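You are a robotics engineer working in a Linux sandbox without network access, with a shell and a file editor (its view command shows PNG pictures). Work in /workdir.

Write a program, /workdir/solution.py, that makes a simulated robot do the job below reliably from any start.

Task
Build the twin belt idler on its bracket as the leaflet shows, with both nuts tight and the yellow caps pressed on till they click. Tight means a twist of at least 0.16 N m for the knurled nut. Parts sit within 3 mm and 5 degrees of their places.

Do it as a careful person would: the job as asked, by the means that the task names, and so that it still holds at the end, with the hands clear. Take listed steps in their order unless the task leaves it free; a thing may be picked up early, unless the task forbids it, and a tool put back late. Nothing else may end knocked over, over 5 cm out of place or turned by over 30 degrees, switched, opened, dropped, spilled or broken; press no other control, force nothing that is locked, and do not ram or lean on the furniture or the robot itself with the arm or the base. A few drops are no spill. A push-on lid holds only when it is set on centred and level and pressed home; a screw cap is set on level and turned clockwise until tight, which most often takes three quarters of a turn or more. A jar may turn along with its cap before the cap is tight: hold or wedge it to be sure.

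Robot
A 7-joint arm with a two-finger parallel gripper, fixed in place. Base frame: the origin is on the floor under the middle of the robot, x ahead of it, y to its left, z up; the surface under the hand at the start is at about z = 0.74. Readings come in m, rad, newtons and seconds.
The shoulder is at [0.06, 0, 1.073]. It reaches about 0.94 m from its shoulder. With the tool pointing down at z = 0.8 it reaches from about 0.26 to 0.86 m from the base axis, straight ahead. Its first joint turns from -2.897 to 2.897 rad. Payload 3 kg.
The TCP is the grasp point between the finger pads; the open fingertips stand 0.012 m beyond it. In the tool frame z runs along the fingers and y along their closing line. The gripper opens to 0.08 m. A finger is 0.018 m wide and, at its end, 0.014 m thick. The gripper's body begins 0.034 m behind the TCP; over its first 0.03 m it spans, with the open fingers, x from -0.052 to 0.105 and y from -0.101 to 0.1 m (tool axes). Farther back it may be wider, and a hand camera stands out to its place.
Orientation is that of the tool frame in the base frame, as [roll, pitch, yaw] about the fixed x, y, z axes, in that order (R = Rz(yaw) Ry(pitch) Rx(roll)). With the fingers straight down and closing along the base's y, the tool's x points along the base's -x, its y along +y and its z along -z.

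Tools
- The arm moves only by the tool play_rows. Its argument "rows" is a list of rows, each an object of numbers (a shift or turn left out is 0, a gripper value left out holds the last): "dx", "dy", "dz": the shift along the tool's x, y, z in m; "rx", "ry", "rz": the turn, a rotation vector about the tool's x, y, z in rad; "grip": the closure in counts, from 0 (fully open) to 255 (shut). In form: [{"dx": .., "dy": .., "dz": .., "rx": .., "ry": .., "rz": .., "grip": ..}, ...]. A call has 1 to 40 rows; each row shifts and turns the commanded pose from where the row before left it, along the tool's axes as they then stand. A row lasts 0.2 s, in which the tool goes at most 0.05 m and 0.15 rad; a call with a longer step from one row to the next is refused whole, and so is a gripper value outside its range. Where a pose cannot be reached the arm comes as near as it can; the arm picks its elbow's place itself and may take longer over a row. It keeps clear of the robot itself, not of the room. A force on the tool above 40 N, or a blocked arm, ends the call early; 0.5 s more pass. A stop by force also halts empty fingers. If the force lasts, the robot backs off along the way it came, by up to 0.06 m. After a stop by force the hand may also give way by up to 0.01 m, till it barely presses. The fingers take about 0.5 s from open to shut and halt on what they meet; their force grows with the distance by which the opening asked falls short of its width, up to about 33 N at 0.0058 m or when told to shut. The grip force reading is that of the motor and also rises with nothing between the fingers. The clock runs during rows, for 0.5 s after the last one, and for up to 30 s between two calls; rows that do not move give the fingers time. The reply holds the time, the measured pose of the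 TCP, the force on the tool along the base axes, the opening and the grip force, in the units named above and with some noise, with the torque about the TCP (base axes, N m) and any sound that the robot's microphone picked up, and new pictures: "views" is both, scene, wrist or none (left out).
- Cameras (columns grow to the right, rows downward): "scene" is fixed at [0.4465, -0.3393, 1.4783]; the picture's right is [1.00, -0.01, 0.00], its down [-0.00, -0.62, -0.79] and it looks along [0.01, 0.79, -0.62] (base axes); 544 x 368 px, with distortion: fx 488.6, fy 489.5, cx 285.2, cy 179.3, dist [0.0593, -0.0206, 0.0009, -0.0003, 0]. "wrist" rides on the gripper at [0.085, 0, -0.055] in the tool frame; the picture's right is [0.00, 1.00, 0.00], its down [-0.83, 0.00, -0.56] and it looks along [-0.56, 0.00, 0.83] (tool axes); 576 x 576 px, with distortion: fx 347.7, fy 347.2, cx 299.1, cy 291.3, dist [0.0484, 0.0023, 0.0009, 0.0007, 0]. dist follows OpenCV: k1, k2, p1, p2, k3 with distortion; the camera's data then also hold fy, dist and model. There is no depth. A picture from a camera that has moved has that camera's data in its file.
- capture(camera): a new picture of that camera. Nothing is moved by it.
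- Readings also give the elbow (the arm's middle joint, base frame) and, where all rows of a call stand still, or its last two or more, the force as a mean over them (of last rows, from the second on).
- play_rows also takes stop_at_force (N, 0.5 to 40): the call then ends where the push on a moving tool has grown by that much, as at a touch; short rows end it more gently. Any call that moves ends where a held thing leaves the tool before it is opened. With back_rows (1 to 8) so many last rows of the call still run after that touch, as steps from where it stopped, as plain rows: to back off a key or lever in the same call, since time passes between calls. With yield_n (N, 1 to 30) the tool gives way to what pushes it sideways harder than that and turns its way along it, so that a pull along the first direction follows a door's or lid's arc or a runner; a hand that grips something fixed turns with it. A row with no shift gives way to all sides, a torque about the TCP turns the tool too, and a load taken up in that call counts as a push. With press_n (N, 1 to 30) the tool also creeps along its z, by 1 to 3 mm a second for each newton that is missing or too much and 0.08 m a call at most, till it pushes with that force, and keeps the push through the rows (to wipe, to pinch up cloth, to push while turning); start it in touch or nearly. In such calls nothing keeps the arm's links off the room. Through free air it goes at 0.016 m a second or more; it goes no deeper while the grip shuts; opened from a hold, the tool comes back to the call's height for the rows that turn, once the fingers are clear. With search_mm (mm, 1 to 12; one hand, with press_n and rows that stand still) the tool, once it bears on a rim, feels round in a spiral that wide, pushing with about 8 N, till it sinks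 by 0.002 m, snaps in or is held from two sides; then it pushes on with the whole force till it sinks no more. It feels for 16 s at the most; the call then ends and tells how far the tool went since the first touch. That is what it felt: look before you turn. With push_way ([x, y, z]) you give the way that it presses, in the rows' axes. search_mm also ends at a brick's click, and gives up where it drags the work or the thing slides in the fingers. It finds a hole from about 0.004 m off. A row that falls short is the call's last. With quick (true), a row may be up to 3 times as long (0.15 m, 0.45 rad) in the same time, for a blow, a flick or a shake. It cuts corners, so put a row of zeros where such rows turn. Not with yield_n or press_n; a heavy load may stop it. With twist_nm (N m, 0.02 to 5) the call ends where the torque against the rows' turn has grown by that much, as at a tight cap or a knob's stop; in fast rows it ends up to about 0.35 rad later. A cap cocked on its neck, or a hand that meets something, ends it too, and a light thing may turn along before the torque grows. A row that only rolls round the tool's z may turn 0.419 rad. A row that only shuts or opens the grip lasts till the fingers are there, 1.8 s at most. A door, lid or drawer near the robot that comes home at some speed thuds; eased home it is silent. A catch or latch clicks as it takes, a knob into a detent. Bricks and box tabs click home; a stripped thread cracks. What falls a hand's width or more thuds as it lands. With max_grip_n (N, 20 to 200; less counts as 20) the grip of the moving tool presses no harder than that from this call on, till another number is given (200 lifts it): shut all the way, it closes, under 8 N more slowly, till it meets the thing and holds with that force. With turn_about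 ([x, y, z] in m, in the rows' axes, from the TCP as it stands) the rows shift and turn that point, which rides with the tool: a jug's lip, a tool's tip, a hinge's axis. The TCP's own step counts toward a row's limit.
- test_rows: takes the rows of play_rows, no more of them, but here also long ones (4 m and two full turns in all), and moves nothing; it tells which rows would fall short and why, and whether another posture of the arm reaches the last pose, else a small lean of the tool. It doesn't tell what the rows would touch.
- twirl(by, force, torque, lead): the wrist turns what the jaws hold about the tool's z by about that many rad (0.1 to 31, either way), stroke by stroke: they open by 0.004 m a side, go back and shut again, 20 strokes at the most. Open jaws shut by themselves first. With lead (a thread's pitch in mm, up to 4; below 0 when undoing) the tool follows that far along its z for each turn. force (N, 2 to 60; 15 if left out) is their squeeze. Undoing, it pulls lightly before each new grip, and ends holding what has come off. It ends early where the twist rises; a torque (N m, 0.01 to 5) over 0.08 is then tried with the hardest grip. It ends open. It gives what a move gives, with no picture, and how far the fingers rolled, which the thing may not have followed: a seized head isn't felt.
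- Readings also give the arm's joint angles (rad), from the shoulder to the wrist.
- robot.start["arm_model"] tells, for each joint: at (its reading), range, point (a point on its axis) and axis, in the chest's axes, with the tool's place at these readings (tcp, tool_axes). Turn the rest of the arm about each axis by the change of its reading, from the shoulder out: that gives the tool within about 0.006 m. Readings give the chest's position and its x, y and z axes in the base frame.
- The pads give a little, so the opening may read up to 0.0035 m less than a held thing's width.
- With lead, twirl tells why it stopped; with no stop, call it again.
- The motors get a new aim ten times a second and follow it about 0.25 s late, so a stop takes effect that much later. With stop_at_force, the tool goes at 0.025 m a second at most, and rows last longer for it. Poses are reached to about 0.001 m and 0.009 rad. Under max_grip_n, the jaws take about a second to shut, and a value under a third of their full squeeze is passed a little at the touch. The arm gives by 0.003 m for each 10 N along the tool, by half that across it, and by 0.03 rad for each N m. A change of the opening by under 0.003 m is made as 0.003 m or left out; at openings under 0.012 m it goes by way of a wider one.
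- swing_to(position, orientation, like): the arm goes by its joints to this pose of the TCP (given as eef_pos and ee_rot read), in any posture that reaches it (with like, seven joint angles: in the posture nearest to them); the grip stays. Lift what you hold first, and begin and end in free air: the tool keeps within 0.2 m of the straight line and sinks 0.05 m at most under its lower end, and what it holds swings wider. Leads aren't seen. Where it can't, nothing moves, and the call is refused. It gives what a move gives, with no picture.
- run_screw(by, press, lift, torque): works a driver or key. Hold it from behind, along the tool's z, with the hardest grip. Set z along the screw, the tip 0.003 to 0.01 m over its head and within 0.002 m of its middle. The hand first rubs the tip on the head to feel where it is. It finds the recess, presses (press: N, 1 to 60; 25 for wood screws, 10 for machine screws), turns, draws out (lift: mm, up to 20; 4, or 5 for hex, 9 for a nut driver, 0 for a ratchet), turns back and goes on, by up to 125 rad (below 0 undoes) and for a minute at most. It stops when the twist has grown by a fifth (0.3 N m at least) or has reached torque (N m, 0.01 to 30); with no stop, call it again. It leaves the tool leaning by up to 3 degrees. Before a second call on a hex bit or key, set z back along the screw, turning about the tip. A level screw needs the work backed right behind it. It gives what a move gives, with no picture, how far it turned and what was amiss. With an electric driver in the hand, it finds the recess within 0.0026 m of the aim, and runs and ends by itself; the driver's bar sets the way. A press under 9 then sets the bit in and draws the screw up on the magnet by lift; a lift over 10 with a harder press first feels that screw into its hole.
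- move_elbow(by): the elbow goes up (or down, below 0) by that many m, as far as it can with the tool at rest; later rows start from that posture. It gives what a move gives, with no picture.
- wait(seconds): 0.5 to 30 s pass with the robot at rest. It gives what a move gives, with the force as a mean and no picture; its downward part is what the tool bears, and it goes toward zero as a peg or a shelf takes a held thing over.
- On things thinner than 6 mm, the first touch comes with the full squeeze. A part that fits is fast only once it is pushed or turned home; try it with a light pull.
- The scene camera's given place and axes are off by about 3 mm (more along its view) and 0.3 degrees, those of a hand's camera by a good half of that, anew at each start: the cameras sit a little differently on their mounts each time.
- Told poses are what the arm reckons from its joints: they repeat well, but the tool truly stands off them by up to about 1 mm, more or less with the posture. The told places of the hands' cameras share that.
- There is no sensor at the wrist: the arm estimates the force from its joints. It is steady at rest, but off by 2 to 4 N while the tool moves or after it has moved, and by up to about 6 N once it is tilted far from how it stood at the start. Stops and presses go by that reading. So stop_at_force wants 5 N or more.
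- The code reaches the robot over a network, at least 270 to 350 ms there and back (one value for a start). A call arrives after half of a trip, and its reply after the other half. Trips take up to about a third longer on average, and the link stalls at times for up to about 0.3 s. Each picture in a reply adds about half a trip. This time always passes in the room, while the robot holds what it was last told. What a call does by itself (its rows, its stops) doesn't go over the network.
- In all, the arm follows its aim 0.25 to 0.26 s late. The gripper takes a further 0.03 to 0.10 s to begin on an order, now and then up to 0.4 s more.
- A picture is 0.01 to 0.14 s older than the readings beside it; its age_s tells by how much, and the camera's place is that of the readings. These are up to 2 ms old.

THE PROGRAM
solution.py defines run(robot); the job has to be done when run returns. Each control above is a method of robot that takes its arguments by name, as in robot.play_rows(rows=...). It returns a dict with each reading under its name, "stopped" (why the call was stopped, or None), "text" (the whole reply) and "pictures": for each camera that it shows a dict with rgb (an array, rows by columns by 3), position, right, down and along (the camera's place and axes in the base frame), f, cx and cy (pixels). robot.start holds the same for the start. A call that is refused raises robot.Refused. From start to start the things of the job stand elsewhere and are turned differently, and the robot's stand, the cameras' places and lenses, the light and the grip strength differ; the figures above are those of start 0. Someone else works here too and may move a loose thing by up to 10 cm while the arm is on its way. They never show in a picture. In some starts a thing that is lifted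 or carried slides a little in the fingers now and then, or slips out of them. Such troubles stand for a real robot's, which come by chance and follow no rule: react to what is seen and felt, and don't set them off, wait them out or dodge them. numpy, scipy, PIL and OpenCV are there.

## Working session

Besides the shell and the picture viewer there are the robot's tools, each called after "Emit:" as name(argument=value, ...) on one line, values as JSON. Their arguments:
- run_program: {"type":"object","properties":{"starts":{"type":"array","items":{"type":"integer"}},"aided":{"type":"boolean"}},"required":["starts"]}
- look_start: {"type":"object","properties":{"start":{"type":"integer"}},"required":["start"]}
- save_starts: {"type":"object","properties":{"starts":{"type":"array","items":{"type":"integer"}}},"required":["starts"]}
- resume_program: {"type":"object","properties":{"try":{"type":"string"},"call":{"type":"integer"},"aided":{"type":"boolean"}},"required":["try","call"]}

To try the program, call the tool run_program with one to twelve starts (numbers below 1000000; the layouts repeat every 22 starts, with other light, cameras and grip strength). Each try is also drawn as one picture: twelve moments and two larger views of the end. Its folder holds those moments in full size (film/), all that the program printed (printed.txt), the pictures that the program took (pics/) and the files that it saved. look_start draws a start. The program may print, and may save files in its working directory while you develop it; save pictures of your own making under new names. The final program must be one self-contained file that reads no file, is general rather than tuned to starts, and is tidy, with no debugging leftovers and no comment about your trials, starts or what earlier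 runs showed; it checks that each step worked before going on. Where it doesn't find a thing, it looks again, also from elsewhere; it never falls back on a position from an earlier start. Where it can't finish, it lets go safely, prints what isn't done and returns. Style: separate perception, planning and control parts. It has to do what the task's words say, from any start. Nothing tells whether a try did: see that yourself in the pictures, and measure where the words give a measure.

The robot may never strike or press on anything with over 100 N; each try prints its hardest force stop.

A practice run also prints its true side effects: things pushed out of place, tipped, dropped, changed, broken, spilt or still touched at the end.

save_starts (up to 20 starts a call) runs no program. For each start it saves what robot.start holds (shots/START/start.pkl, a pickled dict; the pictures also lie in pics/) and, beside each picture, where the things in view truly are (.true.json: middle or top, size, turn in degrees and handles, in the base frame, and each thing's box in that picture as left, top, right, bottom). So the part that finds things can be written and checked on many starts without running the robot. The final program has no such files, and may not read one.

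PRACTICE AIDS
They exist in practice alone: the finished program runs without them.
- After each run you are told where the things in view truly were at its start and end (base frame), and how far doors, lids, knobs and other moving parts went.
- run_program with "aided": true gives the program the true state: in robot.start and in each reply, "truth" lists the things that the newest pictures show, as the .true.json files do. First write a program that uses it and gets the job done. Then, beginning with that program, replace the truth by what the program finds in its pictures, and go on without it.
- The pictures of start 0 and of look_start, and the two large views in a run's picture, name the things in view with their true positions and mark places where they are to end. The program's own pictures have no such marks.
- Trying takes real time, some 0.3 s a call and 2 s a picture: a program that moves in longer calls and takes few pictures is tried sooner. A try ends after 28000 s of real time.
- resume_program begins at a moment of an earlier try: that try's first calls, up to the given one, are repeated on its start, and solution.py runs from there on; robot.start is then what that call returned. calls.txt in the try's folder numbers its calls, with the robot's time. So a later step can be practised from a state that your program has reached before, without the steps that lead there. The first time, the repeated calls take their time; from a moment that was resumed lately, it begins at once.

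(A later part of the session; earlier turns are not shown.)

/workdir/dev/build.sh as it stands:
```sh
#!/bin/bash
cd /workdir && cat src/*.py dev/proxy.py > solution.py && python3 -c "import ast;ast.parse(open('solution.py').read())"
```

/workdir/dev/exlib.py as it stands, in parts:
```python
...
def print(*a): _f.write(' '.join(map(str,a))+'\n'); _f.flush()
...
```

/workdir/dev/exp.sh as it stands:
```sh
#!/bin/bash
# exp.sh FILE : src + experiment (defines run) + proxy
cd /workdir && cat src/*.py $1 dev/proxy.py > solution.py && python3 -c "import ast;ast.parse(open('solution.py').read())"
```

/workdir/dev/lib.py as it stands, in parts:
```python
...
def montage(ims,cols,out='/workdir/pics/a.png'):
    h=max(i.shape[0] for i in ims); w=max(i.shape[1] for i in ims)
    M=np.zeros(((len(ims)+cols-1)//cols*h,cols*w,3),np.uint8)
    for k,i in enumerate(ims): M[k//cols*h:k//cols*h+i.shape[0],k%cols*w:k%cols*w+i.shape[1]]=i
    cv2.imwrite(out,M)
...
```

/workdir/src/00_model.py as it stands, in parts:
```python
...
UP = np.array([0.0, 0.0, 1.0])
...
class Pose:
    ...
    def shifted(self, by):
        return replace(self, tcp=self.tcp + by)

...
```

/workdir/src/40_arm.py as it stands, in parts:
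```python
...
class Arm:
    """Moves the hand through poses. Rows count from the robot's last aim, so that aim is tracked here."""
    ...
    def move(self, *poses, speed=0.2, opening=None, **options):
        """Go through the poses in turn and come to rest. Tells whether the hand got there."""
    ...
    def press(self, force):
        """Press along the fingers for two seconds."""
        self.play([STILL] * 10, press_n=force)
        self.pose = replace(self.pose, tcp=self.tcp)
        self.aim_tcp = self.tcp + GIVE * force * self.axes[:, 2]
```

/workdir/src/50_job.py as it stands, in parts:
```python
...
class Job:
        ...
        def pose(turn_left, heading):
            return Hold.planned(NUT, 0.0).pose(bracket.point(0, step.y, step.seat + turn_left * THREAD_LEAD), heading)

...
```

Emit:
run_program(starts=[500,501,502,503,504,505,506,507,508,509,510,511])

```text
start 500: the program ran to its end; ended at 751 s after 288 calls; force stops 0; side effects: none; picture: runs/038_start500/film.png
truly, at the start (base frame, m): spacer ring middle [0.119, 0.708, 0.753], turned -26.0 degrees; ball bearing middle [0.147, 0.783, 0.753], turned -26.0 degrees; ball bearing middle [0.259, 0.728, 0.753], turned -26.0 degrees; distance tube middle [0.227, 0.655, 0.755], turned -26.0 degrees; plain pulley middle [0.645, 0.386, 0.764], turned -34.0 degrees; dust shield middle [0.599, 0.319, 0.753], turned -34.0 degrees; rubber mount middle [0.225, 0.834, 0.758], turned -26.0 degrees; mount liner middle [0.792, 0.3, 0.761], turned -34.0 degrees; spacer ring middle [0.173, 0.681, 0.753], turned -26.0 degrees; ball bearing middle [0.203, 0.756, 0.753], turned -26.0 degrees; ball bearing middle [0.314, 0.701, 0.753], turned -26.0 degrees; distance tube middle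 [0.276, 0.631, 0.755], turned -26.0 degrees; ribbed pulley middle [0.72, 0.335, 0.764], turned -34.0 degrees; dust shield middle [0.669, 0.271, 0.753], turned -34.0 degrees; rubber mount middle [0.306, 0.794, 0.758], turned -26.0 degrees; mount liner middle [0.758, 0.251, 0.761], turned -34.0 degrees
truly, at the end (base frame, m): plain pulley middle [0.459, 0.588, 0.789], turned -13.0 degrees; dust shield middle [0.518, 0.528, 0.811], turned -16.0 degrees; rubber mount middle [0.422, 0.625, 0.76], turned -80.0 degrees; mount liner middle [0.422, 0.625, 0.766], turned -26.0 degrees; ribbed pulley middle [0.518, 0.528, 0.789], turned -12.0 degrees; dust shield middle [0.458, 0.588, 0.811], turned -3.0 degrees; rubber mount middle [0.554, 0.492, 0.76], turned -37.0 degrees; mount liner middle [0.554, 0.492, 0.766], turned 2.0 degrees; knurled nut middle [0.518, 0.528, 0.823], turned -14.0 degrees; thread cap middle [0.518, 0.528, 0.836], turned -3.0 degrees; knurled nut middle [0.459, 0.588, 0.823], turned -2.0 degrees; thread cap middle [0.459, 0.588, 0.836], turned 7.0 degrees; idler bracket middle [0.488, 0.558, 0.793], turned -45.0 degrees; idler leaflet middle [0.658, 0.74, 0.873], turned -53.0 degrees; pulley parts board middle [0.667, 0.277, 0.75], turned -34.0 degrees; bearing parts board middle [0.229, 0.738, 0.744], turned -26.0 degrees
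The idler is built: both nuts are tight and both caps have clicked.

start 501: the program ran to its end; ended at 728 s after 286 calls; force stops 0; side effects: none; picture: runs/038_start501/film.png
truly, at the start (base frame, m): spacer ring middle [0.117, 0.704, 0.753], turned -24.0 degrees; ball bearing middle [0.142, 0.78, 0.753], turned -24.0 degrees; ball bearing middle [0.255, 0.729, 0.753], turned -24.0 degrees; distance tube middle [0.226, 0.655, 0.755], turned -24.0 degrees; plain pulley middle [0.691, 0.44, 0.764], turned -45.0 degrees; dust shield middle [0.633, 0.382, 0.753], turned -45.0 degrees; rubber mount middle [0.219, 0.833, 0.758], turned -24.0 degrees; mount liner middle [0.819, 0.328, 0.761], turned -45.0 degrees; spacer ring middle [0.171, 0.679, 0.753], turned -24.0 degrees; ball bearing middle [0.199, 0.755, 0.753], turned -24.0 degrees; ball bearing middle [0.312, 0.704, 0.753], turned -24.0 degrees; distance tube middle [0.276, 0.632, 0.755], turned -24.0 degrees; ribbed pulley middle [0.754, 0.376, 0.764], turned -45.0 degrees; dust shield middle [0.693, 0.322, 0.753], turned -45.0 degrees; rubber mount middle [0.301, 0.796, 0.758], turned -24.0 degrees; mount liner middle [0.777, 0.286, 0.761], turned -45.0 degrees
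truly, at the end (base frame, m): spacer ring middle [0.458, 0.589, 0.767], turned -56.0 degrees; plain pulley middle [0.458, 0.589, 0.789], turned -25.0 degrees; dust shield middle [0.517, 0.529, 0.811], turned -30.0 degrees; rubber mount middle [0.422, 0.625, 0.76], turned -79.0 degrees; mount liner middle [0.422, 0.625, 0.766], turned -39.0 degrees; spacer ring middle [0.517, 0.529, 0.767], turned -56.0 degrees; ribbed pulley middle [0.517, 0.529, 0.789], turned -25.0 degrees; dust shield middle [0.458, 0.588, 0.811], turned -18.0 degrees; rubber mount middle [0.554, 0.492, 0.76], turned -34.0 degrees; mount liner middle [0.553, 0.492, 0.766], turned -11.0 degrees; knurled nut middle [0.517, 0.529, 0.823], turned -30.0 degrees; thread cap middle [0.517, 0.529, 0.836], turned -19.0 degrees; knurled nut middle [0.458, 0.589, 0.823], turned -18.0 degrees; thread cap middle [0.458, 0.589, 0.836], turned -7.0 degrees; idler bracket middle [0.488, 0.559, 0.793], turned -45.0 degrees; idler leaflet middle [0.59, 0.799, 0.873], turned -46.0 degrees
The idler is built: both nuts are tight and both caps have clicked.

start 502: the program ran to its end; ended at 737 s after 284 calls; force stops 0; side effects: none; picture: runs/038_start502/film.png
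truly, at the start (base frame, m): spacer ring middle [0.089, 0.785, 0.753], turned -65.0 degrees; ball bearing middle [0.158, 0.826, 0.753], turned -65.0 degrees; ball bearing middle [0.21, 0.713, 0.753], turned -65.0 degrees; distance tube middle [0.139, 0.676, 0.755], turned -65.0 degrees; plain pulley middle [0.699, 0.379, 0.764], turned -67.0 degrees; dust shield middle [0.624, 0.346, 0.753], turned -67.0 degrees; rubber mount middle [0.251, 0.816, 0.758], turned -65.0 degrees; mount liner middle [0.778, 0.228, 0.761], turned -67.0 degrees; spacer ring middle [0.114, 0.731, 0.753], turned -65.0 degrees; ball bearing middle [0.184, 0.77, 0.753], turned -65.0 degrees; ball bearing middle [0.236, 0.657, 0.753], turned -65.0 degrees; distance tube middle [0.162, 0.626, 0.755], turned -65.0 degrees; ribbed pulley middle [0.735, 0.297, 0.764], turned -67.0 degrees; dust shield middle [0.658, 0.268, 0.753], turned -67.0 degrees; rubber mount middle [0.289, 0.734, 0.758], turned -65.0 degrees; mount liner middle [0.723, 0.204, 0.761], turned -67.0 degrees
truly, at the end (base frame, m): plain pulley middle [0.458, 0.589, 0.789], turned -41.0 degrees; dust shield middle [0.458, 0.588, 0.811], turned -43.0 degrees; rubber mount middle [0.421, 0.625, 0.76], turned -117.0 degrees; mount liner middle [0.421, 0.625, 0.766], turned -54.0 degrees; ribbed pulley middle [0.517, 0.529, 0.789], turned -41.0 degrees; dust shield middle [0.517, 0.529, 0.811], turned -41.0 degrees; rubber mount middle [0.554, 0.492, 0.76], turned -78.0 degrees; mount liner middle [0.554, 0.492, 0.766], turned -28.0 degrees; knurled nut middle [0.458, 0.588, 0.823], turned -44.0 degrees; thread cap middle [0.517, 0.529, 0.836], turned -39.0 degrees; knurled nut middle [0.517, 0.529, 0.823], turned -45.0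 degrees; thread cap middle [0.458, 0.588, 0.836], turned -27.0 degrees; idler bracket middle [0.488, 0.559, 0.793], turned -45.0 degrees; idler leaflet middle [0.635, 0.781, 0.873], turned -42.0 degrees; pulley parts board middle [0.66, 0.275, 0.75], turned -67.0 degrees; bearing parts board middle [0.192, 0.739, 0.744], turned -65.0 degrees
The idler is built: both nuts are tight and both caps have clicked.

start 503: the program ran to its end; ended at 822 s after 298 calls; force stops 0; side effects: none; picture: runs/038_start503/film.png
truly, at the start (base frame, m): spacer ring middle [0.105, 0.665, 0.753], turned -18.0 degrees; ball bearing middle [0.122, 0.744, 0.753], turned -18.0 degrees; ball bearing middle [0.24, 0.706, 0.753], turned -18.0 degrees; distance tube middle [0.219, 0.628, 0.755], turned -18.0 degrees; plain pulley middle [0.649, 0.427, 0.764], turned -48.0 degrees; dust shield middle [0.588, 0.373, 0.753], turned -48.0 degrees; rubber mount middle [0.192, 0.805, 0.758], turned -18.0 degrees; mount liner middle [0.772, 0.309, 0.761], turned -48.0 degrees; spacer ring middle [0.162, 0.647, 0.753], turned -18.0 degrees; ball bearing middle [0.181, 0.725, 0.753], turned -18.0 degrees; ball bearing middle [0.299, 0.687, 0.753], turned -18.0 degrees; distance tube middle [0.271, 0.611, 0.755], turned -18.0 degrees; ribbed pulley middle [0.709, 0.36, 0.764], turned -48.0 degrees; dust shield middle [0.645, 0.309, 0.753], turned -48.0 degrees; rubber mount middle [0.278, 0.777, 0.758], turned -18.0 degrees; mount liner middle [0.727, 0.269, 0.761], turned -48.0 degrees
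truly, at the end (base frame, m): plain pulley middle [0.458, 0.589, 0.789], turned -28.0 degrees; dust shield middle [0.517, 0.529, 0.811], turned -35.0 degrees; rubber mount middle [0.554, 0.492, 0.76], turned -26.0 degrees; mount liner middle [0.421, 0.625, 0.766], turned -55.0 degrees; ribbed pulley middle [0.517, 0.529, 0.789], turned -28.0 degrees; dust shield middle [0.458, 0.588, 0.811], turned -21.0 degrees; rubber mount middle [0.422, 0.625, 0.76], turned -55.0 degrees; mount liner middle [0.554, 0.492, 0.766], turned -14.0 degrees; knurled nut middle [0.517, 0.529, 0.823], turned -35.0 degrees; thread cap middle [0.517, 0.529, 0.836], turned -22.0 degrees; knurled nut middle [0.458, 0.589, 0.823], turned -22.0 degrees; thread cap middle [0.458, 0.589, 0.836], turned -11.0 degrees; idler bracket middle [0.488, 0.559, 0.793], turned -45.0 degrees; idler leaflet middle [0.694, 0.646, 0.873], turned -46.0 degrees; pulley parts board middle [0.645, 0.316, 0.75], turned -48.0 degrees; bearing parts board middle [0.209, 0.71, 0.744], turned -18.0 degrees
left rubber mount: the rubber mount is no longer where it was
The idler is built: both nuts are tight and both caps have clicked.

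start 504: the program ran to its end; ended at 715 s after 283 calls; force stops 0; side effects: none; picture: runs/038_start504/film.png
truly, at the start (base frame, m): spacer ring middle [0.124, 0.684, 0.753], turned -28.0 degrees; ball bearing middle [0.264, 0.7, 0.753], turned -28.0 degrees; distance tube middle [0.23, 0.628, 0.755], turned -28.0 degrees; plain pulley middle [0.708, 0.391, 0.764], turned -59.0 degrees; dust shield middle [0.638, 0.349, 0.753], turned -59.0 degrees; rubber mount middle [0.235, 0.807, 0.758], turned -28.0 degrees; mount liner middle [0.806, 0.251, 0.761], turned -59.0 degrees; spacer ring middle [0.177, 0.656, 0.753], turned -28.0 degrees; ball bearing middle [0.209, 0.73, 0.753], turned -28.0 degrees; ball bearing middle [0.318, 0.671, 0.753], turned -28.0 degrees; distance tube middle [0.278, 0.602, 0.755], turned -28.0 degrees; ribbed pulley middle [0.754, 0.314, 0.764], turned -59.0 degrees; dust shield middle [0.681, 0.276, 0.753], turned -59.0 degrees; rubber mount middle [0.314, 0.764, 0.758], turned -28.0 degrees; mount liner middle [0.754, 0.22, 0.761], turned -59.0 degrees; knurled nut middle [0.568, 0.321, 0.754], turned -59.0 degrees
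truly, at the end (base frame, m): plain pulley middle [0.458, 0.589, 0.789], turned -34.0 degrees; dust shield middle [0.517, 0.529, 0.811], turned -41.0 degrees; rubber mount middle [0.421, 0.626, 0.76], turned -84.0 degrees; mount liner middle [0.421, 0.626, 0.766], turned -46.0 degrees; ribbed pulley middle [0.517, 0.529, 0.789], turned -34.0 degrees; dust shield middle [0.458, 0.589, 0.811], turned -27.0 degrees; rubber mount middle [0.554, 0.492, 0.76], turned -37.0 degrees; mount liner middle [0.553, 0.492, 0.766], turned -15.0 degrees; knurled nut middle [0.517, 0.529, 0.823], turned -42.0 degrees; thread cap middle [0.517, 0.529, 0.836], turned -30.0 degrees; knurled nut middle [0.458, 0.589, 0.823], turned -30.0 degrees; thread cap middle [0.458, 0.589, 0.836], turned -18.0 degrees; idler bracket middle [0.488, 0.559, 0.793], turned -45.0 degrees; idler leaflet middle [0.632, 0.755, 0.873], turned -55.0 degrees; pulley parts board middle [0.682, 0.282, 0.75], turned -59.0 degrees; bearing parts board middle [0.234, 0.711, 0.744], turned -28.0 degrees
The idler is built: both nuts are tight and both caps have clicked.

start 505: the program ran to its end; ended at 809 s after 301 calls; force stops 0; side effects: none; picture: runs/038_start505/film.png
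truly, at the start (base frame, m): spacer ring middle [0.061, 0.699, 0.753], turned -46.0 degrees; ball bearing middle [0.113, 0.761, 0.753], turned -46.0 degrees; ball bearing middle [0.199, 0.672, 0.753], turned -46.0 degrees; distance tube middle [0.144, 0.613, 0.755], turned -46.0 degrees; plain pulley middle [0.73, 0.437, 0.764], turned -43.0 degrees; dust shield middle [0.674, 0.376, 0.753], turned -43.0 degrees; rubber mount middle [0.204, 0.782, 0.758], turned -46.0 degrees; mount liner middle [0.863, 0.33, 0.761], turned -43.0 degrees; spacer ring middle [0.102, 0.656, 0.753], turned -46.0 degrees; ball bearing middle [0.156, 0.716, 0.753], turned -46.0 degrees; ball bearing middle [0.242, 0.627, 0.753], turned -46.0 degrees; distance tube middle [0.182, 0.574, 0.755], turned -46.0 degrees; ribbed pulley middle [0.796, 0.376, 0.764], turned -43.0 degrees; dust shield middle [0.736, 0.319, 0.753], turned -43.0 degrees; rubber mount middle [0.266, 0.717, 0.758], turned -46.0 degrees; mount liner middle [0.822, 0.286, 0.761], turned -43.0 degrees
truly, at the end (base frame, m): plain pulley middle [0.459, 0.589, 0.789], turned -20.0 degrees; dust shield middle [0.518, 0.529, 0.811], turned -25.0 degrees; rubber mount middle [0.422, 0.625, 0.76], turned -101.0 degrees; mount liner middle [0.422, 0.625, 0.766], turned -40.0 degrees; ribbed pulley middle [0.518, 0.529, 0.789], turned -21.0 degrees; dust shield middle [0.459, 0.588, 0.811], turned -12.0 degrees; rubber mount middle [0.555, 0.492, 0.76], turned -56.0 degrees; mount liner middle [0.555, 0.492, 0.766], turned -7.0 degrees; knurled nut middle [0.518, 0.529, 0.823], turned -24.0 degrees; thread cap middle [0.518, 0.529, 0.836], turned -13.0 degrees; knurled nut middle [0.459, 0.588, 0.823], turned -12.0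 degrees; thread cap middle [0.459, 0.588, 0.836], turned -3.0 degrees; idler bracket middle [0.488, 0.558, 0.793], turned -45.0 degrees; idler leaflet middle [0.568, 0.751, 0.873], turned -53.0 degrees; pulley parts board middle [0.735, 0.325, 0.75], turned -43.0 degrees; bearing parts board middle [0.174, 0.69, 0.744], turned -46.0 degrees
left tube: the tube slipped out of the fingers
The idler is built: both nuts are tight and both caps have clicked.

start 506: the program ran to its end; ended at 724 s after 288 calls; force stops 0; side effects: none; picture: runs/038_start506/film.png
truly, at the start (base frame, m): spacer ring middle [0.086, 0.781, 0.753], turned -63.0 degrees; ball bearing middle [0.154, 0.824, 0.753], turned -63.0 degrees; ball bearing middle [0.209, 0.713, 0.753], turned -63.0 degrees; distance tube middle [0.139, 0.674, 0.755], turned -63.0 degrees; plain pulley middle [0.732, 0.394, 0.764], turned -69.0 degrees; dust shield middle [0.655, 0.364, 0.753], turned -69.0 degrees; rubber mount middle [0.247, 0.817, 0.758], turned -63.0 degrees; mount liner middle [0.805, 0.24, 0.761], turned -69.0 degrees; spacer ring middle [0.113, 0.727, 0.753], turned -63.0 degrees; ball bearing middle [0.181, 0.769, 0.753], turned -63.0 degrees; ball bearing middle [0.237, 0.658, 0.753], turned -63.0 degrees; distance tube middle [0.164, 0.625, 0.755], turned -63.0 degrees; ribbed pulley middle [0.765, 0.31, 0.764], turned -69.0 degrees; dust shield middle [0.686, 0.284, 0.753], turned -69.0 degrees; rubber mount middle [0.287, 0.736, 0.758], turned -63.0 degrees; mount liner middle [0.749, 0.218, 0.761], turned -69.0 degrees
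truly, at the end (base frame, m): plain pulley middle [0.459, 0.588, 0.789], turned -43.0 degrees; dust shield middle [0.459, 0.588, 0.811], turned -44.0 degrees; rubber mount middle [0.422, 0.625, 0.76], turned -117.0 degrees; mount liner middle [0.422, 0.625, 0.766], turned -55.0 degrees; ribbed pulley middle [0.517, 0.529, 0.789], turned -43.0 degrees; dust shield middle [0.518, 0.529, 0.811], turned -44.0 degrees; rubber mount middle [0.554, 0.492, 0.76], turned -75.0 degrees; mount liner middle [0.554, 0.492, 0.766], turned -23.0 degrees; knurled nut middle [0.459, 0.588, 0.823], turned -46.0 degrees; thread cap middle [0.518, 0.528, 0.836], turned -41.0 degrees; knurled nut middle [0.518, 0.528, 0.823], turned -47.0 degrees; thread cap middle [0.459, 0.588, 0.836], turned -29.0 degrees; idler bracket middle [0.488, 0.558, 0.793], turned -45.0 degrees; idler leaflet middle [0.624, 0.783, 0.873], turned -48.0 degrees; pulley parts board middle [0.688, 0.291, 0.75], turned -69.0 degrees; bearing parts board middle [0.191, 0.739, 0.744], turned -63.0 degrees
The idler is built: both nuts are tight and both caps have clicked.

start 507: the program ran to its end; ended at 720 s after 277 calls; force stops 0; side effects: none; picture: runs/038_start507/film.png
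truly, at the start (base frame, m): spacer ring middle [0.103, 0.747, 0.753], turned -44.0 degrees; ball bearing middle [0.153, 0.81, 0.753], turned -44.0 degrees; ball bearing middle [0.242, 0.725, 0.753], turned -44.0 degrees; distance tube middle [0.19, 0.664, 0.755], turned -44.0 degrees; plain pulley middle [0.646, 0.423, 0.764], turned -46.0 degrees; dust shield middle [0.586, 0.366, 0.753], turned -46.0 degrees; rubber mount middle [0.243, 0.835, 0.758], turned -44.0 degrees; mount liner middle [0.772, 0.308, 0.761], turned -46.0 degrees; spacer ring middle [0.147, 0.706, 0.753], turned -44.0 degrees; ball bearing middle [0.198, 0.768, 0.753], turned -44.0 degrees; ball bearing middle [0.287, 0.682, 0.753], turned -44.0 degrees; distance tube middle [0.23, 0.626, 0.755], turned -44.0 degrees; ribbed pulley middle [0.708, 0.358, 0.764], turned -46.0 degrees; dust shield middle [0.645, 0.305, 0.753], turned -46.0 degrees; rubber mount middle [0.308, 0.773, 0.758], turned -44.0 degrees; mount liner middle [0.728, 0.267, 0.761], turned -46.0 degrees
truly, at the end (base frame, m): plain pulley middle [0.458, 0.589, 0.789], turned -27.0 degrees; dust shield middle [0.517, 0.529, 0.811], turned -31.0 degrees; rubber mount middle [0.422, 0.625, 0.76], turned -100.0 degrees; mount liner middle [0.422, 0.626, 0.766], turned -40.0 degrees; ribbed pulley middle [0.517, 0.53, 0.789], turned -27.0 degrees; dust shield middle [0.458, 0.589, 0.811], turned -19.0 degrees; rubber mount middle [0.554, 0.492, 0.76], turned -48.0 degrees; mount liner middle [0.554, 0.493, 0.766], turned -12.0 degrees; knurled nut middle [0.517, 0.529, 0.823], turned -33.0 degrees; thread cap middle [0.517, 0.529, 0.836], turned -20.0 degrees; knurled nut middle [0.458, 0.589, 0.823], turned -20.0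 degrees; thread cap middle [0.458, 0.589, 0.836], turned -8.0 degrees; idler bracket middle [0.488, 0.559, 0.793], turned -45.0 degrees; idler leaflet middle [0.726, 0.604, 0.873], turned -39.0 degrees; pulley parts board middle [0.645, 0.311, 0.75], turned -46.0 degrees; bearing parts board middle [0.217, 0.743, 0.744], turned -44.0 degrees
The idler is built: both nuts are tight and both caps have clicked.

start 508: the program ran to its end; ended at 729 s after 288 calls; force stops 0; side effects: none; picture: runs/038_start508/film.png
truly, at the start (base frame, m): spacer ring middle [0.116, 0.685, 0.753], turned -13.0 degrees; ball bearing middle [0.126, 0.764, 0.753], turned -13.0 degrees; ball bearing middle [0.247, 0.737, 0.753], turned -13.0 degrees; distance tube middle [0.233, 0.658, 0.755], turned -13.0 degrees; plain pulley middle [0.724, 0.422, 0.764], turned -64.0 degrees; dust shield middle [0.651, 0.386, 0.753], turned -64.0 degrees; rubber mount middle [0.19, 0.832, 0.758], turned -13.0 degrees; mount liner middle [0.809, 0.274, 0.761], turned -64.0 degrees; spacer ring middle [0.174, 0.671, 0.753], turned -13.0 degrees; ball bearing middle [0.186, 0.751, 0.753], turned -13.0 degrees; ball bearing middle [0.307, 0.723, 0.753], turned -13.0 degrees; distance tube middle [0.286, 0.646, 0.755], turned -13.0 degrees; ribbed pulley middle [0.764, 0.341, 0.764], turned -64.0 degrees; dust shield middle [0.688, 0.31, 0.753], turned -64.0 degrees; rubber mount middle [0.278, 0.812, 0.758], turned -13.0 degrees; mount liner middle [0.755, 0.248, 0.761], turned -64.0 degrees
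truly, at the end (base frame, m): plain pulley middle [0.458, 0.589, 0.789], turned -40.0 degrees; dust shield middle [0.458, 0.588, 0.811], turned -40.0 degrees; rubber mount middle [0.421, 0.625, 0.76], turned -68.0 degrees; mount liner middle [0.422, 0.625, 0.766], turned -53.0 degrees; ribbed pulley middle [0.517, 0.529, 0.789], turned -41.0 degrees; dust shield middle [0.517, 0.529, 0.811], turned -39.0 degrees; rubber mount middle [0.554, 0.492, 0.76], turned -24.0 degrees; mount liner middle [0.554, 0.492, 0.766], turned -25.0 degrees; knurled nut middle [0.458, 0.588, 0.823], turned -43.0 degrees; thread cap middle [0.517, 0.529, 0.836], turned -39.0 degrees; knurled nut middle [0.517, 0.529, 0.823], turned -45.0 degrees; thread cap middle [0.458, 0.588, 0.836], turned -27.0 degrees; idler bracket middle [0.488, 0.559, 0.793], turned -45.0 degrees; idler leaflet middle [0.727, 0.666, 0.873], turned -44.0 degrees; pulley parts board middle [0.689, 0.316, 0.75], turned -64.0 degrees; bearing parts board middle [0.215, 0.739, 0.744], turned -13.0 degrees
The idler is built: both nuts are tight and both caps have clicked.

start 509: the program ran to its end; ended at 708 s after 274 calls; force stops 0; side effects: none; picture: runs/038_start509/film.png
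truly, at the start (base frame, m): spacer ring middle [0.118, 0.724, 0.753], turned -43.0 degrees; ball bearing middle [0.167, 0.788, 0.753], turned -43.0 degrees; ball bearing middle [0.257, 0.703, 0.753], turned -43.0 degrees; distance tube middle [0.205, 0.642, 0.755], turned -43.0 degrees; plain pulley middle [0.701, 0.414, 0.764], turned -32.0 degrees; dust shield middle [0.658, 0.344, 0.753], turned -32.0 degrees; rubber mount middle [0.256, 0.813, 0.758], turned -43.0 degrees; mount liner middle [0.852, 0.335, 0.761], turned -32.0 degrees; spacer ring middle [0.161, 0.683, 0.753], turned -43.0 degrees; ball bearing middle [0.212, 0.745, 0.753], turned -43.0 degrees; ball bearing middle [0.302, 0.661, 0.753], turned -43.0 degrees; distance tube middle [0.245, 0.604, 0.755], turned -43.0 degrees; ribbed pulley middle [0.778, 0.367, 0.764], turned -32.0 degrees; dust shield middle [0.731, 0.3, 0.753], turned -32.0 degrees; rubber mount middle [0.322, 0.752, 0.758], turned -43.0 degrees; mount liner middle [0.821, 0.284, 0.761], turned -32.0 degrees
truly, at the end (base frame, m): plain pulley middle [0.459, 0.588, 0.789], turned -9.0 degrees; dust shield middle [0.518, 0.528, 0.811], turned -13.0 degrees; rubber mount middle [0.422, 0.625, 0.76], turned -94.0 degrees; mount liner middle [0.423, 0.625, 0.766], turned -25.0 degrees; ribbed pulley middle [0.518, 0.529, 0.789], turned -10.0 degrees; dust shield middle [0.459, 0.588, 0.811], turned -1.0 degrees; rubber mount middle [0.554, 0.492, 0.76], turned -52.0 degrees; mount liner middle [0.554, 0.492, 0.766], turned 11.0 degrees; knurled nut middle [0.518, 0.528, 0.823], turned -11.0 degrees; thread cap middle [0.518, 0.528, 0.836], turned -2.0 degrees; knurled nut middle [0.459, 0.588, 0.823], turned 1.0 degrees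; thread cap middle [0.459, 0.588, 0.836], turned 9.0 degrees; idler bracket middle [0.488, 0.558, 0.793], turned -45.0 degrees; idler leaflet middle [0.675, 0.751, 0.873], turned -46.0 degrees; pulley parts board middle [0.728, 0.306, 0.75], turned -32.0 degrees; bearing parts board middle [0.231, 0.721, 0.744], turned -43.0 degrees
The idler is built: both nuts are tight and both caps have clicked.

start 510: the program ran to its end; ended at 880 s after 321 calls; force stops 0; side effects: none; picture: runs/038_start510/film.png
truly, at the start (base frame, m): spacer ring middle [0.123, 0.761, 0.753], turned -54.0 degrees; ball bearing middle [0.183, 0.814, 0.753], turned -54.0 degrees; ball bearing middle [0.256, 0.713, 0.753], turned -54.0 degrees; distance tube middle [0.193, 0.663, 0.755], turned -54.0 degrees; plain pulley middle [0.703, 0.408, 0.764], turned -68.0 degrees; dust shield middle [0.627, 0.378, 0.753], turned -68.0 degrees; rubber mount middle [0.276, 0.822, 0.758], turned -54.0 degrees; mount liner middle [0.777, 0.254, 0.761], turned -68.0 degrees; spacer ring middle [0.158, 0.712, 0.753], turned -54.0 degrees; ball bearing middle [0.22, 0.764, 0.753], turned -54.0 degrees; ball bearing middle [0.292, 0.663, 0.753], turned -54.0 degrees; distance tube middle [0.225, 0.619, 0.755], turned -54.0 degrees; ribbed pulley middle [0.736, 0.324, 0.764], turned -68.0 degrees; dust shield middle [0.658, 0.298, 0.753], turned -68.0 degrees; rubber mount middle [0.329, 0.748, 0.758], turned -54.0 degrees; mount liner middle [0.721, 0.232, 0.761], turned -68.0 degrees
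truly, at the end (base frame, m): plain pulley middle [0.458, 0.589, 0.789], turned -40.0 degrees; dust shield middle [0.458, 0.588, 0.811], turned -46.0 degrees; rubber mount middle [0.422, 0.626, 0.76], turned -103.0 degrees; mount liner middle [0.422, 0.625, 0.766], turned -57.0 degrees; ribbed pulley middle [0.517, 0.529, 0.789], turned -45.0 degrees; dust shield middle [0.517, 0.529, 0.811], turned -46.0 degrees; rubber mount middle [0.554, 0.492, 0.76], turned -68.0 degrees; mount liner middle [0.554, 0.492, 0.766], turned -32.0 degrees; knurled nut middle [0.458, 0.589, 0.823], turned -49.0 degrees; thread cap middle [0.517, 0.529, 0.836], turned -44.0 degrees; knurled nut middle [0.517, 0.529, 0.823], turned -50.0 degrees; thread cap middle [0.458, 0.589, 0.838], turned -32.0 degrees; idler bracket middle [0.488, 0.559, 0.793], turned -45.0 degrees; idler leaflet middle [0.582, 0.816, 0.873], turned -46.0 degrees; pulley parts board middle [0.66, 0.305, 0.75], turned -68.0 degrees; bearing parts board middle [0.234, 0.735, 0.744], turned -54.0 degrees
right rubber mount: the rubber mount is no longer where it was
left cap: the cap is not on its seat
The idler is built: both nuts are tight and both caps have clicked.

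start 511: the program ran to its end; ended at 782 s after 292 calls; force stops 0; side effects: none; picture: runs/038_start511/film.png
truly, at the start (base frame, m): spacer ring middle [0.658, 0.501, 0.753], turned -113.0 degrees; ball bearing middle [0.734, 0.477, 0.753], turned -113.0 degrees; ball bearing middle [0.685, 0.363, 0.753], turned -113.0 degrees; distance tube middle [0.61, 0.391, 0.755], turned -113.0 degrees; plain pulley middle [0.711, -0.178, 0.764], turned -100.0 degrees; dust shield middle [0.63, -0.164, 0.753], turned -100.0 degrees; rubber mount middle [0.789, 0.401, 0.758], turned -113.0 degrees; mount liner middle [0.692, -0.348, 0.761], turned -100.0 degrees; spacer ring middle [0.634, 0.446, 0.753], turned -113.0 degrees; ball bearing middle [0.71, 0.42, 0.753], turned -113.0 degrees; ball bearing middle [0.66, 0.306, 0.753], turned -113.0 degrees; distance tube middle [0.588, 0.34, 0.755], turned -113.0 degrees; ribbed pulley middle [0.695, -0.267, 0.764], turned -100.0 degrees; dust shield middle [0.615, -0.247, 0.753], turned -100.0 degrees; rubber mount middle [0.753, 0.318, 0.758], turned -113.0 degrees; mount liner middle [0.633, -0.337, 0.761], turned -100.0 degrees
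truly, at the end (base frame, m): plain pulley middle [0.741, 0.092, 0.789], turned -77.0 degrees; dust shield middle [0.74, 0.008, 0.811], turned -83.0 degrees; rubber mount middle [0.741, 0.144, 0.76], turned -159.0 degrees; mount liner middle [0.741, 0.144, 0.766], turned -82.0 degrees; ribbed pulley middle [0.74, 0.008, 0.789], turned -77.0 degrees; dust shield middle [0.74, 0.092, 0.811], turned -68.0 degrees; rubber mount middle [0.739, -0.044, 0.76], turned -119.0 degrees; mount liner middle [0.739, -0.044, 0.766], turned -48.0 degrees; knurled nut middle [0.74, 0.008, 0.823], turned -84.0 degrees; thread cap middle [0.74, 0.008, 0.836], turned -71.0 degrees; knurled nut middle [0.74, 0.092, 0.823], turned -71.0 degrees; thread cap middle [0.74, 0.092, 0.836], turned -58.0 degrees; idler bracket middle [0.74, 0.05, 0.793], turned -90.0 degrees; idler leaflet middle [0.95, -0.082, 0.873], turned -97.0 degrees; pulley parts board middle [0.62, -0.243, 0.75], turned -100.0 degrees; bearing parts board middle [0.693, 0.393, 0.744], turned -113.0 degrees
The idler is built: both nuts are tight and both caps have clicked.
```

```bash
cd /workdir; ls runs/038_start510; tail -n 48 runs/038_start510/calls.txt | cut -c1-260; ls runs/038_start510/pics | grep png | tail -n 30 | tr '\n' ' '
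```

```text
calls.txt
film
film.png
pics
printed.txt
solution.py
274 785.9 s play_rows
275 787.3 s play_rows
276 789.0 s play_rows
277 790.8 s play_rows
278 793.7 s play_rows
279 795.3 s play_rows
280 797.5 s play_rows
281 799.4 s play_rows
282 801.7 s play_rows
283 803.6 s play_rows
284 805.0 s play_rows
285 806.9 s play_rows
286 808.8 s play_rows
287 811.1 s play_rows
288 813.0 s play_rows
289 814.5 s play_rows
290 816.3 s play_rows
291 818.2 s play_rows
292 820.6 s play_rows
293 822.4 s play_rows
294 823.9 s play_rows
295 825.7 s play_rows
296 827.6 s play_rows
297 829.7 s play_rows
298 831.6 s play_rows
299 834.5 s play_rows
300 836.2 s play_rows
301 838.3 s play_rows
302 840.2 s play_rows
303 842.4 s play_rows
304 844.3 s play_rows
305 845.8 s play_rows
306 847.6 s play_rows
307 849.5 s play_rows
308 853.4 s play_rows
309 855.6 s play_rows
310 858.2 s play_rows
311 859.9 s play_rows
312 863.8 s play_rows
313 865.7 s play_rows
314 867.6 s play_rows
315 869.0 s play_rows
316 870.5 s play_rows
317 872.1 s play_rows
318 874.0 s play_rows
319 876.8 s play_rows
320 878.5 s play_rows
321 880.3 s play_rows
205_wrist.png 206_wrist.png 209_wrist.png 210_wrist.png 256_wrist.png 257_wrist.png 260_wrist.png 261_wrist.png 306_wrist.png 307_wrist.png 310_wrist.png 311_wrist.png 319_wrist.png 321_wrist.png 322_wrist.png 326_wrist.png 327_wrist.png 331_wrist.png 332_wrist.png 336_wrist.png 337_wrist.png 341_wrist.png 342_wrist.png 344_wrist.png 348_wrist.png 349_wrist.png 350_wrist.png 353_wrist.png 354_wrist.png 362_wrist.png 
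```

View /workdir/runs/038_start510/film.png

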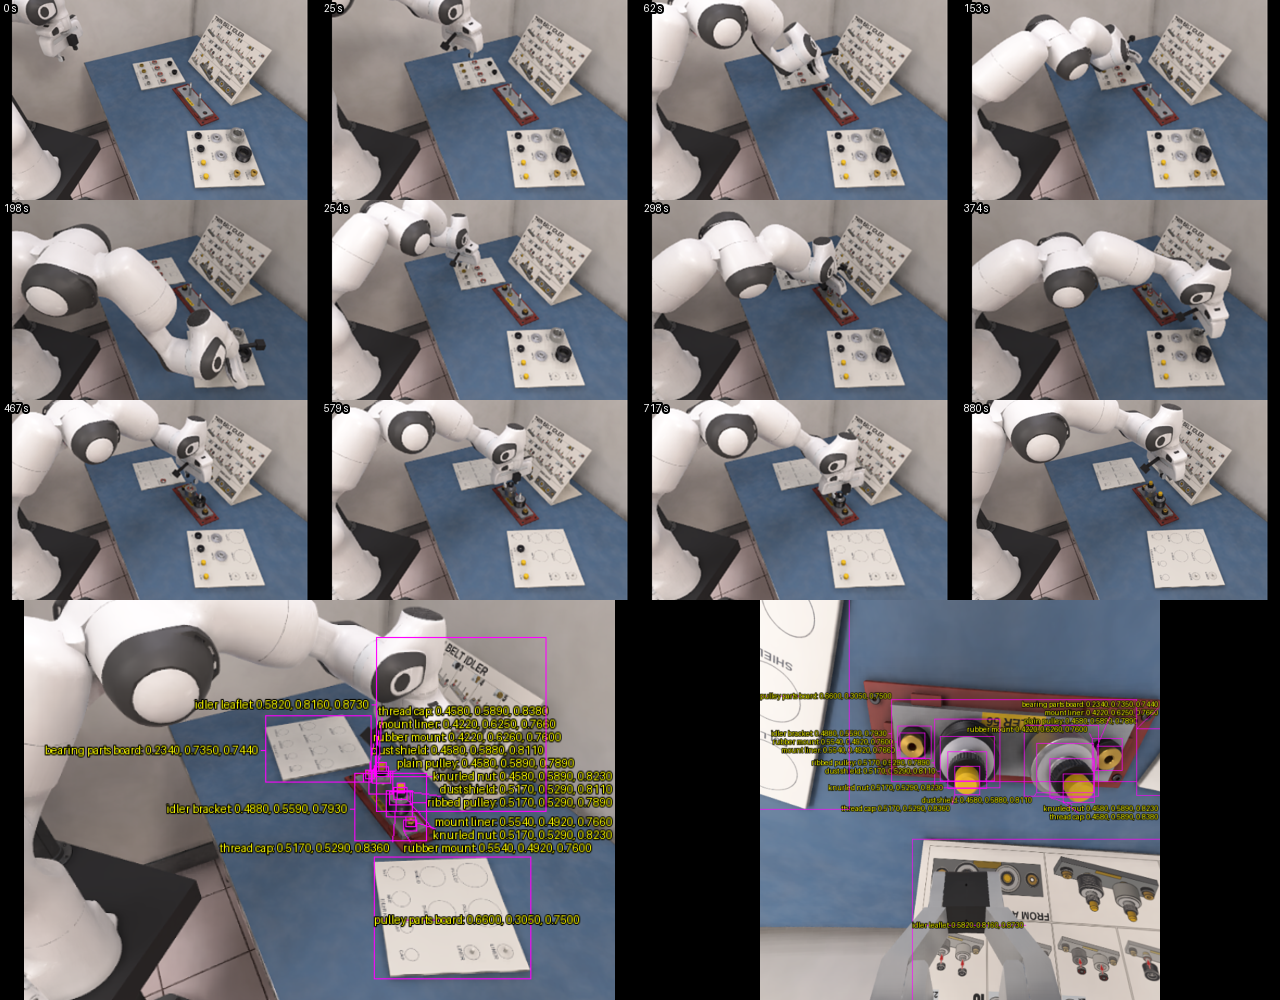

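```bash
cd /workdir && cp solution.py final_038.py && python3 - <<'E'
import cv2,numpy as np,sys
sys.path.insert(0,'dev')
from lib import montage
ims=[]
for n in (306,307,310,311,319,321,322,326,327,331,332,336,337,341,342,344,348,349,350,353,354,362):
    im=cv2.imread('runs/038_start510/pics/%d_wrist.png'%n)[::-1,::-1][130:480,110:460].copy(); cv2.putText(im,str(n),(5,20),0,.6,(255,0,255),2); ims.append(cv2.resize(im,(260,260)))
montage(ims,6)
E
dev/build.sh
```

```text
(no output)
```

View /workdir/pics/a.png

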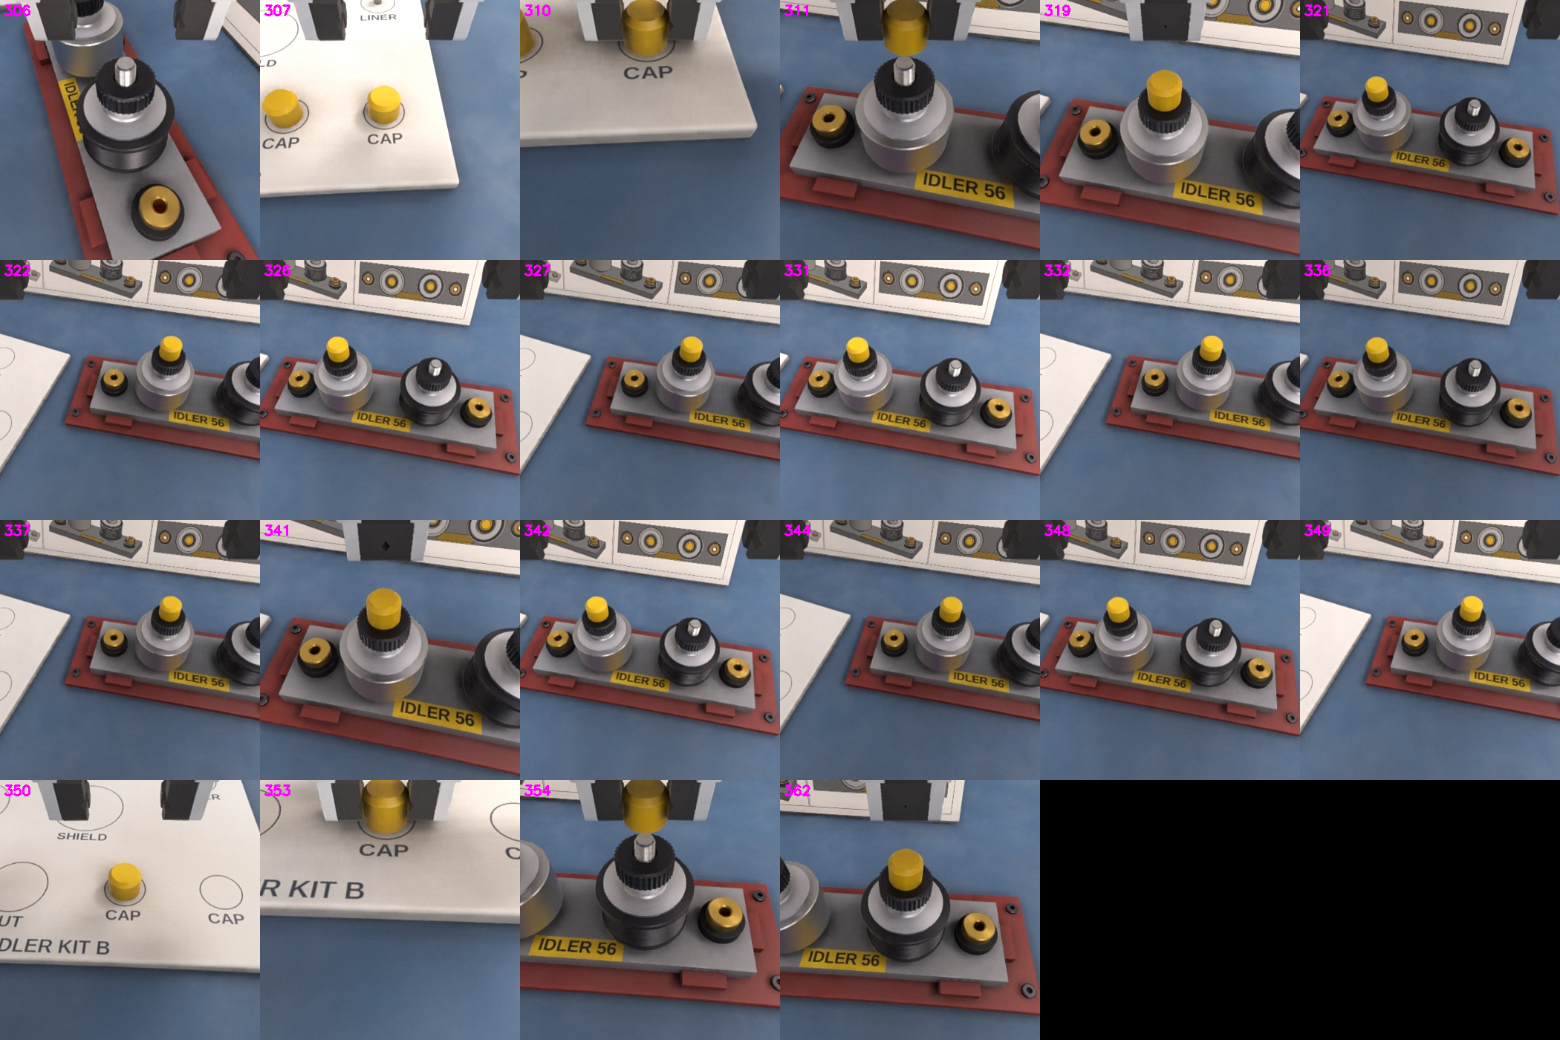

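Emit:
run_program(starts=[510])

```text
start 510: the program ran to its end; ended at 718 s after 279 calls; force stops 0; side effects: none; picture: runs/039_start510/film.png
truly, at the start (base frame, m): spacer ring middle [0.123, 0.761, 0.753], turned -54.0 degrees; ball bearing middle [0.183, 0.814, 0.753], turned -54.0 degrees; ball bearing middle [0.256, 0.713, 0.753], turned -54.0 degrees; distance tube middle [0.193, 0.663, 0.755], turned -54.0 degrees; plain pulley middle [0.703, 0.408, 0.764], turned -68.0 degrees; dust shield middle [0.627, 0.378, 0.753], turned -68.0 degrees; rubber mount middle [0.276, 0.822, 0.758], turned -54.0 degrees; mount liner middle [0.777, 0.254, 0.761], turned -68.0 degrees; spacer ring middle [0.158, 0.712, 0.753], turned -54.0 degrees; ball bearing middle [0.22, 0.764, 0.753], turned -54.0 degrees; ball bearing middle [0.292, 0.663, 0.753], turned -54.0 degrees; distance tube middle [0.225, 0.619, 0.755], turned -54.0 degrees; ribbed pulley middle [0.736, 0.324, 0.764], turned -68.0 degrees; dust shield middle [0.658, 0.298, 0.753], turned -68.0 degrees; rubber mount middle [0.329, 0.748, 0.758], turned -54.0 degrees; mount liner middle [0.721, 0.232, 0.761], turned -68.0 degrees
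truly, at the end (base frame, m): plain pulley middle [0.458, 0.588, 0.789], turned -45.0 degrees; dust shield middle [0.458, 0.588, 0.811], turned -46.0 degrees; rubber mount middle [0.421, 0.625, 0.76], turned -101.0 degrees; mount liner middle [0.421, 0.625, 0.766], turned -56.0 degrees; ribbed pulley middle [0.517, 0.529, 0.789], turned -45.0 degrees; dust shield middle [0.517, 0.529, 0.811], turned -47.0 degrees; rubber mount middle [0.554, 0.492, 0.76], turned -66.0 degrees; mount liner middle [0.554, 0.492, 0.766], turned -28.0 degrees; knurled nut middle [0.458, 0.588, 0.823], turned -49.0 degrees; thread cap middle [0.517, 0.529, 0.836], turned -44.0 degrees; knurled nut middle [0.517, 0.529, 0.823], turned -50.0 degrees; thread cap middle [0.458, 0.588, 0.836], turned -30.0 degrees; idler bracket middle [0.487, 0.558, 0.793], turned -45.0 degrees; idler leaflet middle [0.582, 0.816, 0.873], turned -46.0 degrees; pulley parts board middle [0.66, 0.305, 0.75], turned -68.0 degrees; bearing parts board middle [0.233, 0.735, 0.744], turned -54.0 degrees
The idler is built: both nuts are tight and both caps have clicked.
```

```bash
cd /workdir && grep -B9 -A4 '^CAP' runs/039_start510/log.txt | cut -c1-300; cat > dev/e9.py <<'E'


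def run(robot):
    print(robot.start["text"][:700])
    arm = Arm(robot)
    for force in (16, 22, 28):
        arm.press(force)
        print(force, arm.tcp, arm.reading["contact_force"], arm.reading.get("heard"))
    arm.move(arm.pose.shifted(0.06 * UP), views="wrist")
    print([(t["name"], t["centre"], t["tilt"]) for t in arm.reading["truth"] if "cap" in t["name"] or "nut" in t["name"]])
E
dev/exp.sh dev/e9.py
```

```text
  #259 t677/900 5 {'stop_at_force': 8} [0.4581, 0.5872, 0.8484] F [-0.5, 1.0, 1.4] T 0.23 q7 0.154 w 0.0171 24.1 
lower 0.2 []
INSERT left cap 0 wind 3.14 release 70.0 reached 70.2 [-0.1984 -0.1572  0.2008]
  #260 t678/904 2  [0.4581, 0.5872, 0.8484] F [-0.6, 0.2, 1.5] T 0.22 q7 0.154 w 0.0301 0.1 
  #261 t680/904 3  [0.4589, 0.5875, 0.8673] F [0.7, 0.7, -0.4] T 0.04 q7 0.161 w 0.0301 0.1 
  #262 t681/905 3  [0.4586, 0.5866, 0.8671] F [0.4, 1.0, 0.0] T 0.06 q7 0.152 w 0.0 4.4 
  #263 t683/907 4 {'stop_at_force': 8} [0.458, 0.588, 0.8582] F [-0.1, 2.2, 0.5] T 0.07 q7 0.155 w 0.0 4.5 
lower 0.4 []
  #264 t686/916 10 {'press_n': 16} [0.4581, 0.5881, 0.8561] F [-4.5, -4.9, 15.3] T 0.12 q7 0.155 w 0.0 3.6 ['heard: snap']
CAP 16 {'snap', 'None'} 67.3
  #265 t688/921 4 {'views': 'wrist'} [0.4582, 0.5883, 0.8854] F [-0.2, 0.8, 0.3] T 0.01 q7 0.148 w 0.0 3.8 
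SEAT left cap [-0.4011 -0.1291  1.2513] 0.85
TAKE right cap [0.6001 0.2425 0.7478]
  #266 t691/923 14 {'views': 'wrist'} [0.6003, 0.2419, 0.816] F [-0.3, 0.1, -0.3] T 0.16 q7 0.094 w 0.0301 0.1 
--
  #272 t706/937 5 {'stop_at_force': 8} [0.5172, 0.528, 0.8492] F [-0.7, 0.2, 0.9] T 0.12 q7 0.143 w 0.0171 24.2 
lower 0.1 []
INSERT right cap 0 wind 3.14 release 70.0 reached 70.1 [-0.0756  0.0823  0.0946]
  #273 t707/940 2  [0.5172, 0.5281, 0.8492] F [-0.2, -0.3, 1.0] T 0.07 q7 0.148 w 0.0301 0.1 
  #274 t709/941 3  [0.5175, 0.528, 0.8676] F [-0.5, -1.8, -1.2] T -0.04 q7 0.143 w 0.0301 0.0 
  #275 t710/942 3  [0.5175, 0.5279, 0.8674] F [0.1, -2.3, -1.2] T 0.01 q7 0.134 w 0.0 3.0 
  #276 t712/942 4 {'stop_at_force': 8} [0.5171, 0.5274, 0.8582] F [-0.6, -1.7, 0.7] T 0.24 q7 0.136 w 0.0 2.9 
lower 0.5 []
  #277 t715/952 10 {'press_n': 16} [0.5174, 0.5277, 0.856] F [-5.8, -8.0, 16.0] T 0.06 q7 0.138 w 0.0 3.5 ['heard: snap']
CAP 16 {'snap', 'None'} 67.3
  #278 t716/957 4 {'views': 'wrist'} [0.5177, 0.5276, 0.8849] F [-1.1, -0.6, -0.1] T -0.16 q7 0.129 w 0.0 3.8 
SEAT right cap [-0.0518 -0.1399  1.3907] 0.84
  #279 t718/958 4  [0.5165, 0.5275, 0.9401] F [0.4, 0.4, -0.3] T 0.03 q7 0.115 w 0.0 3.5 
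```

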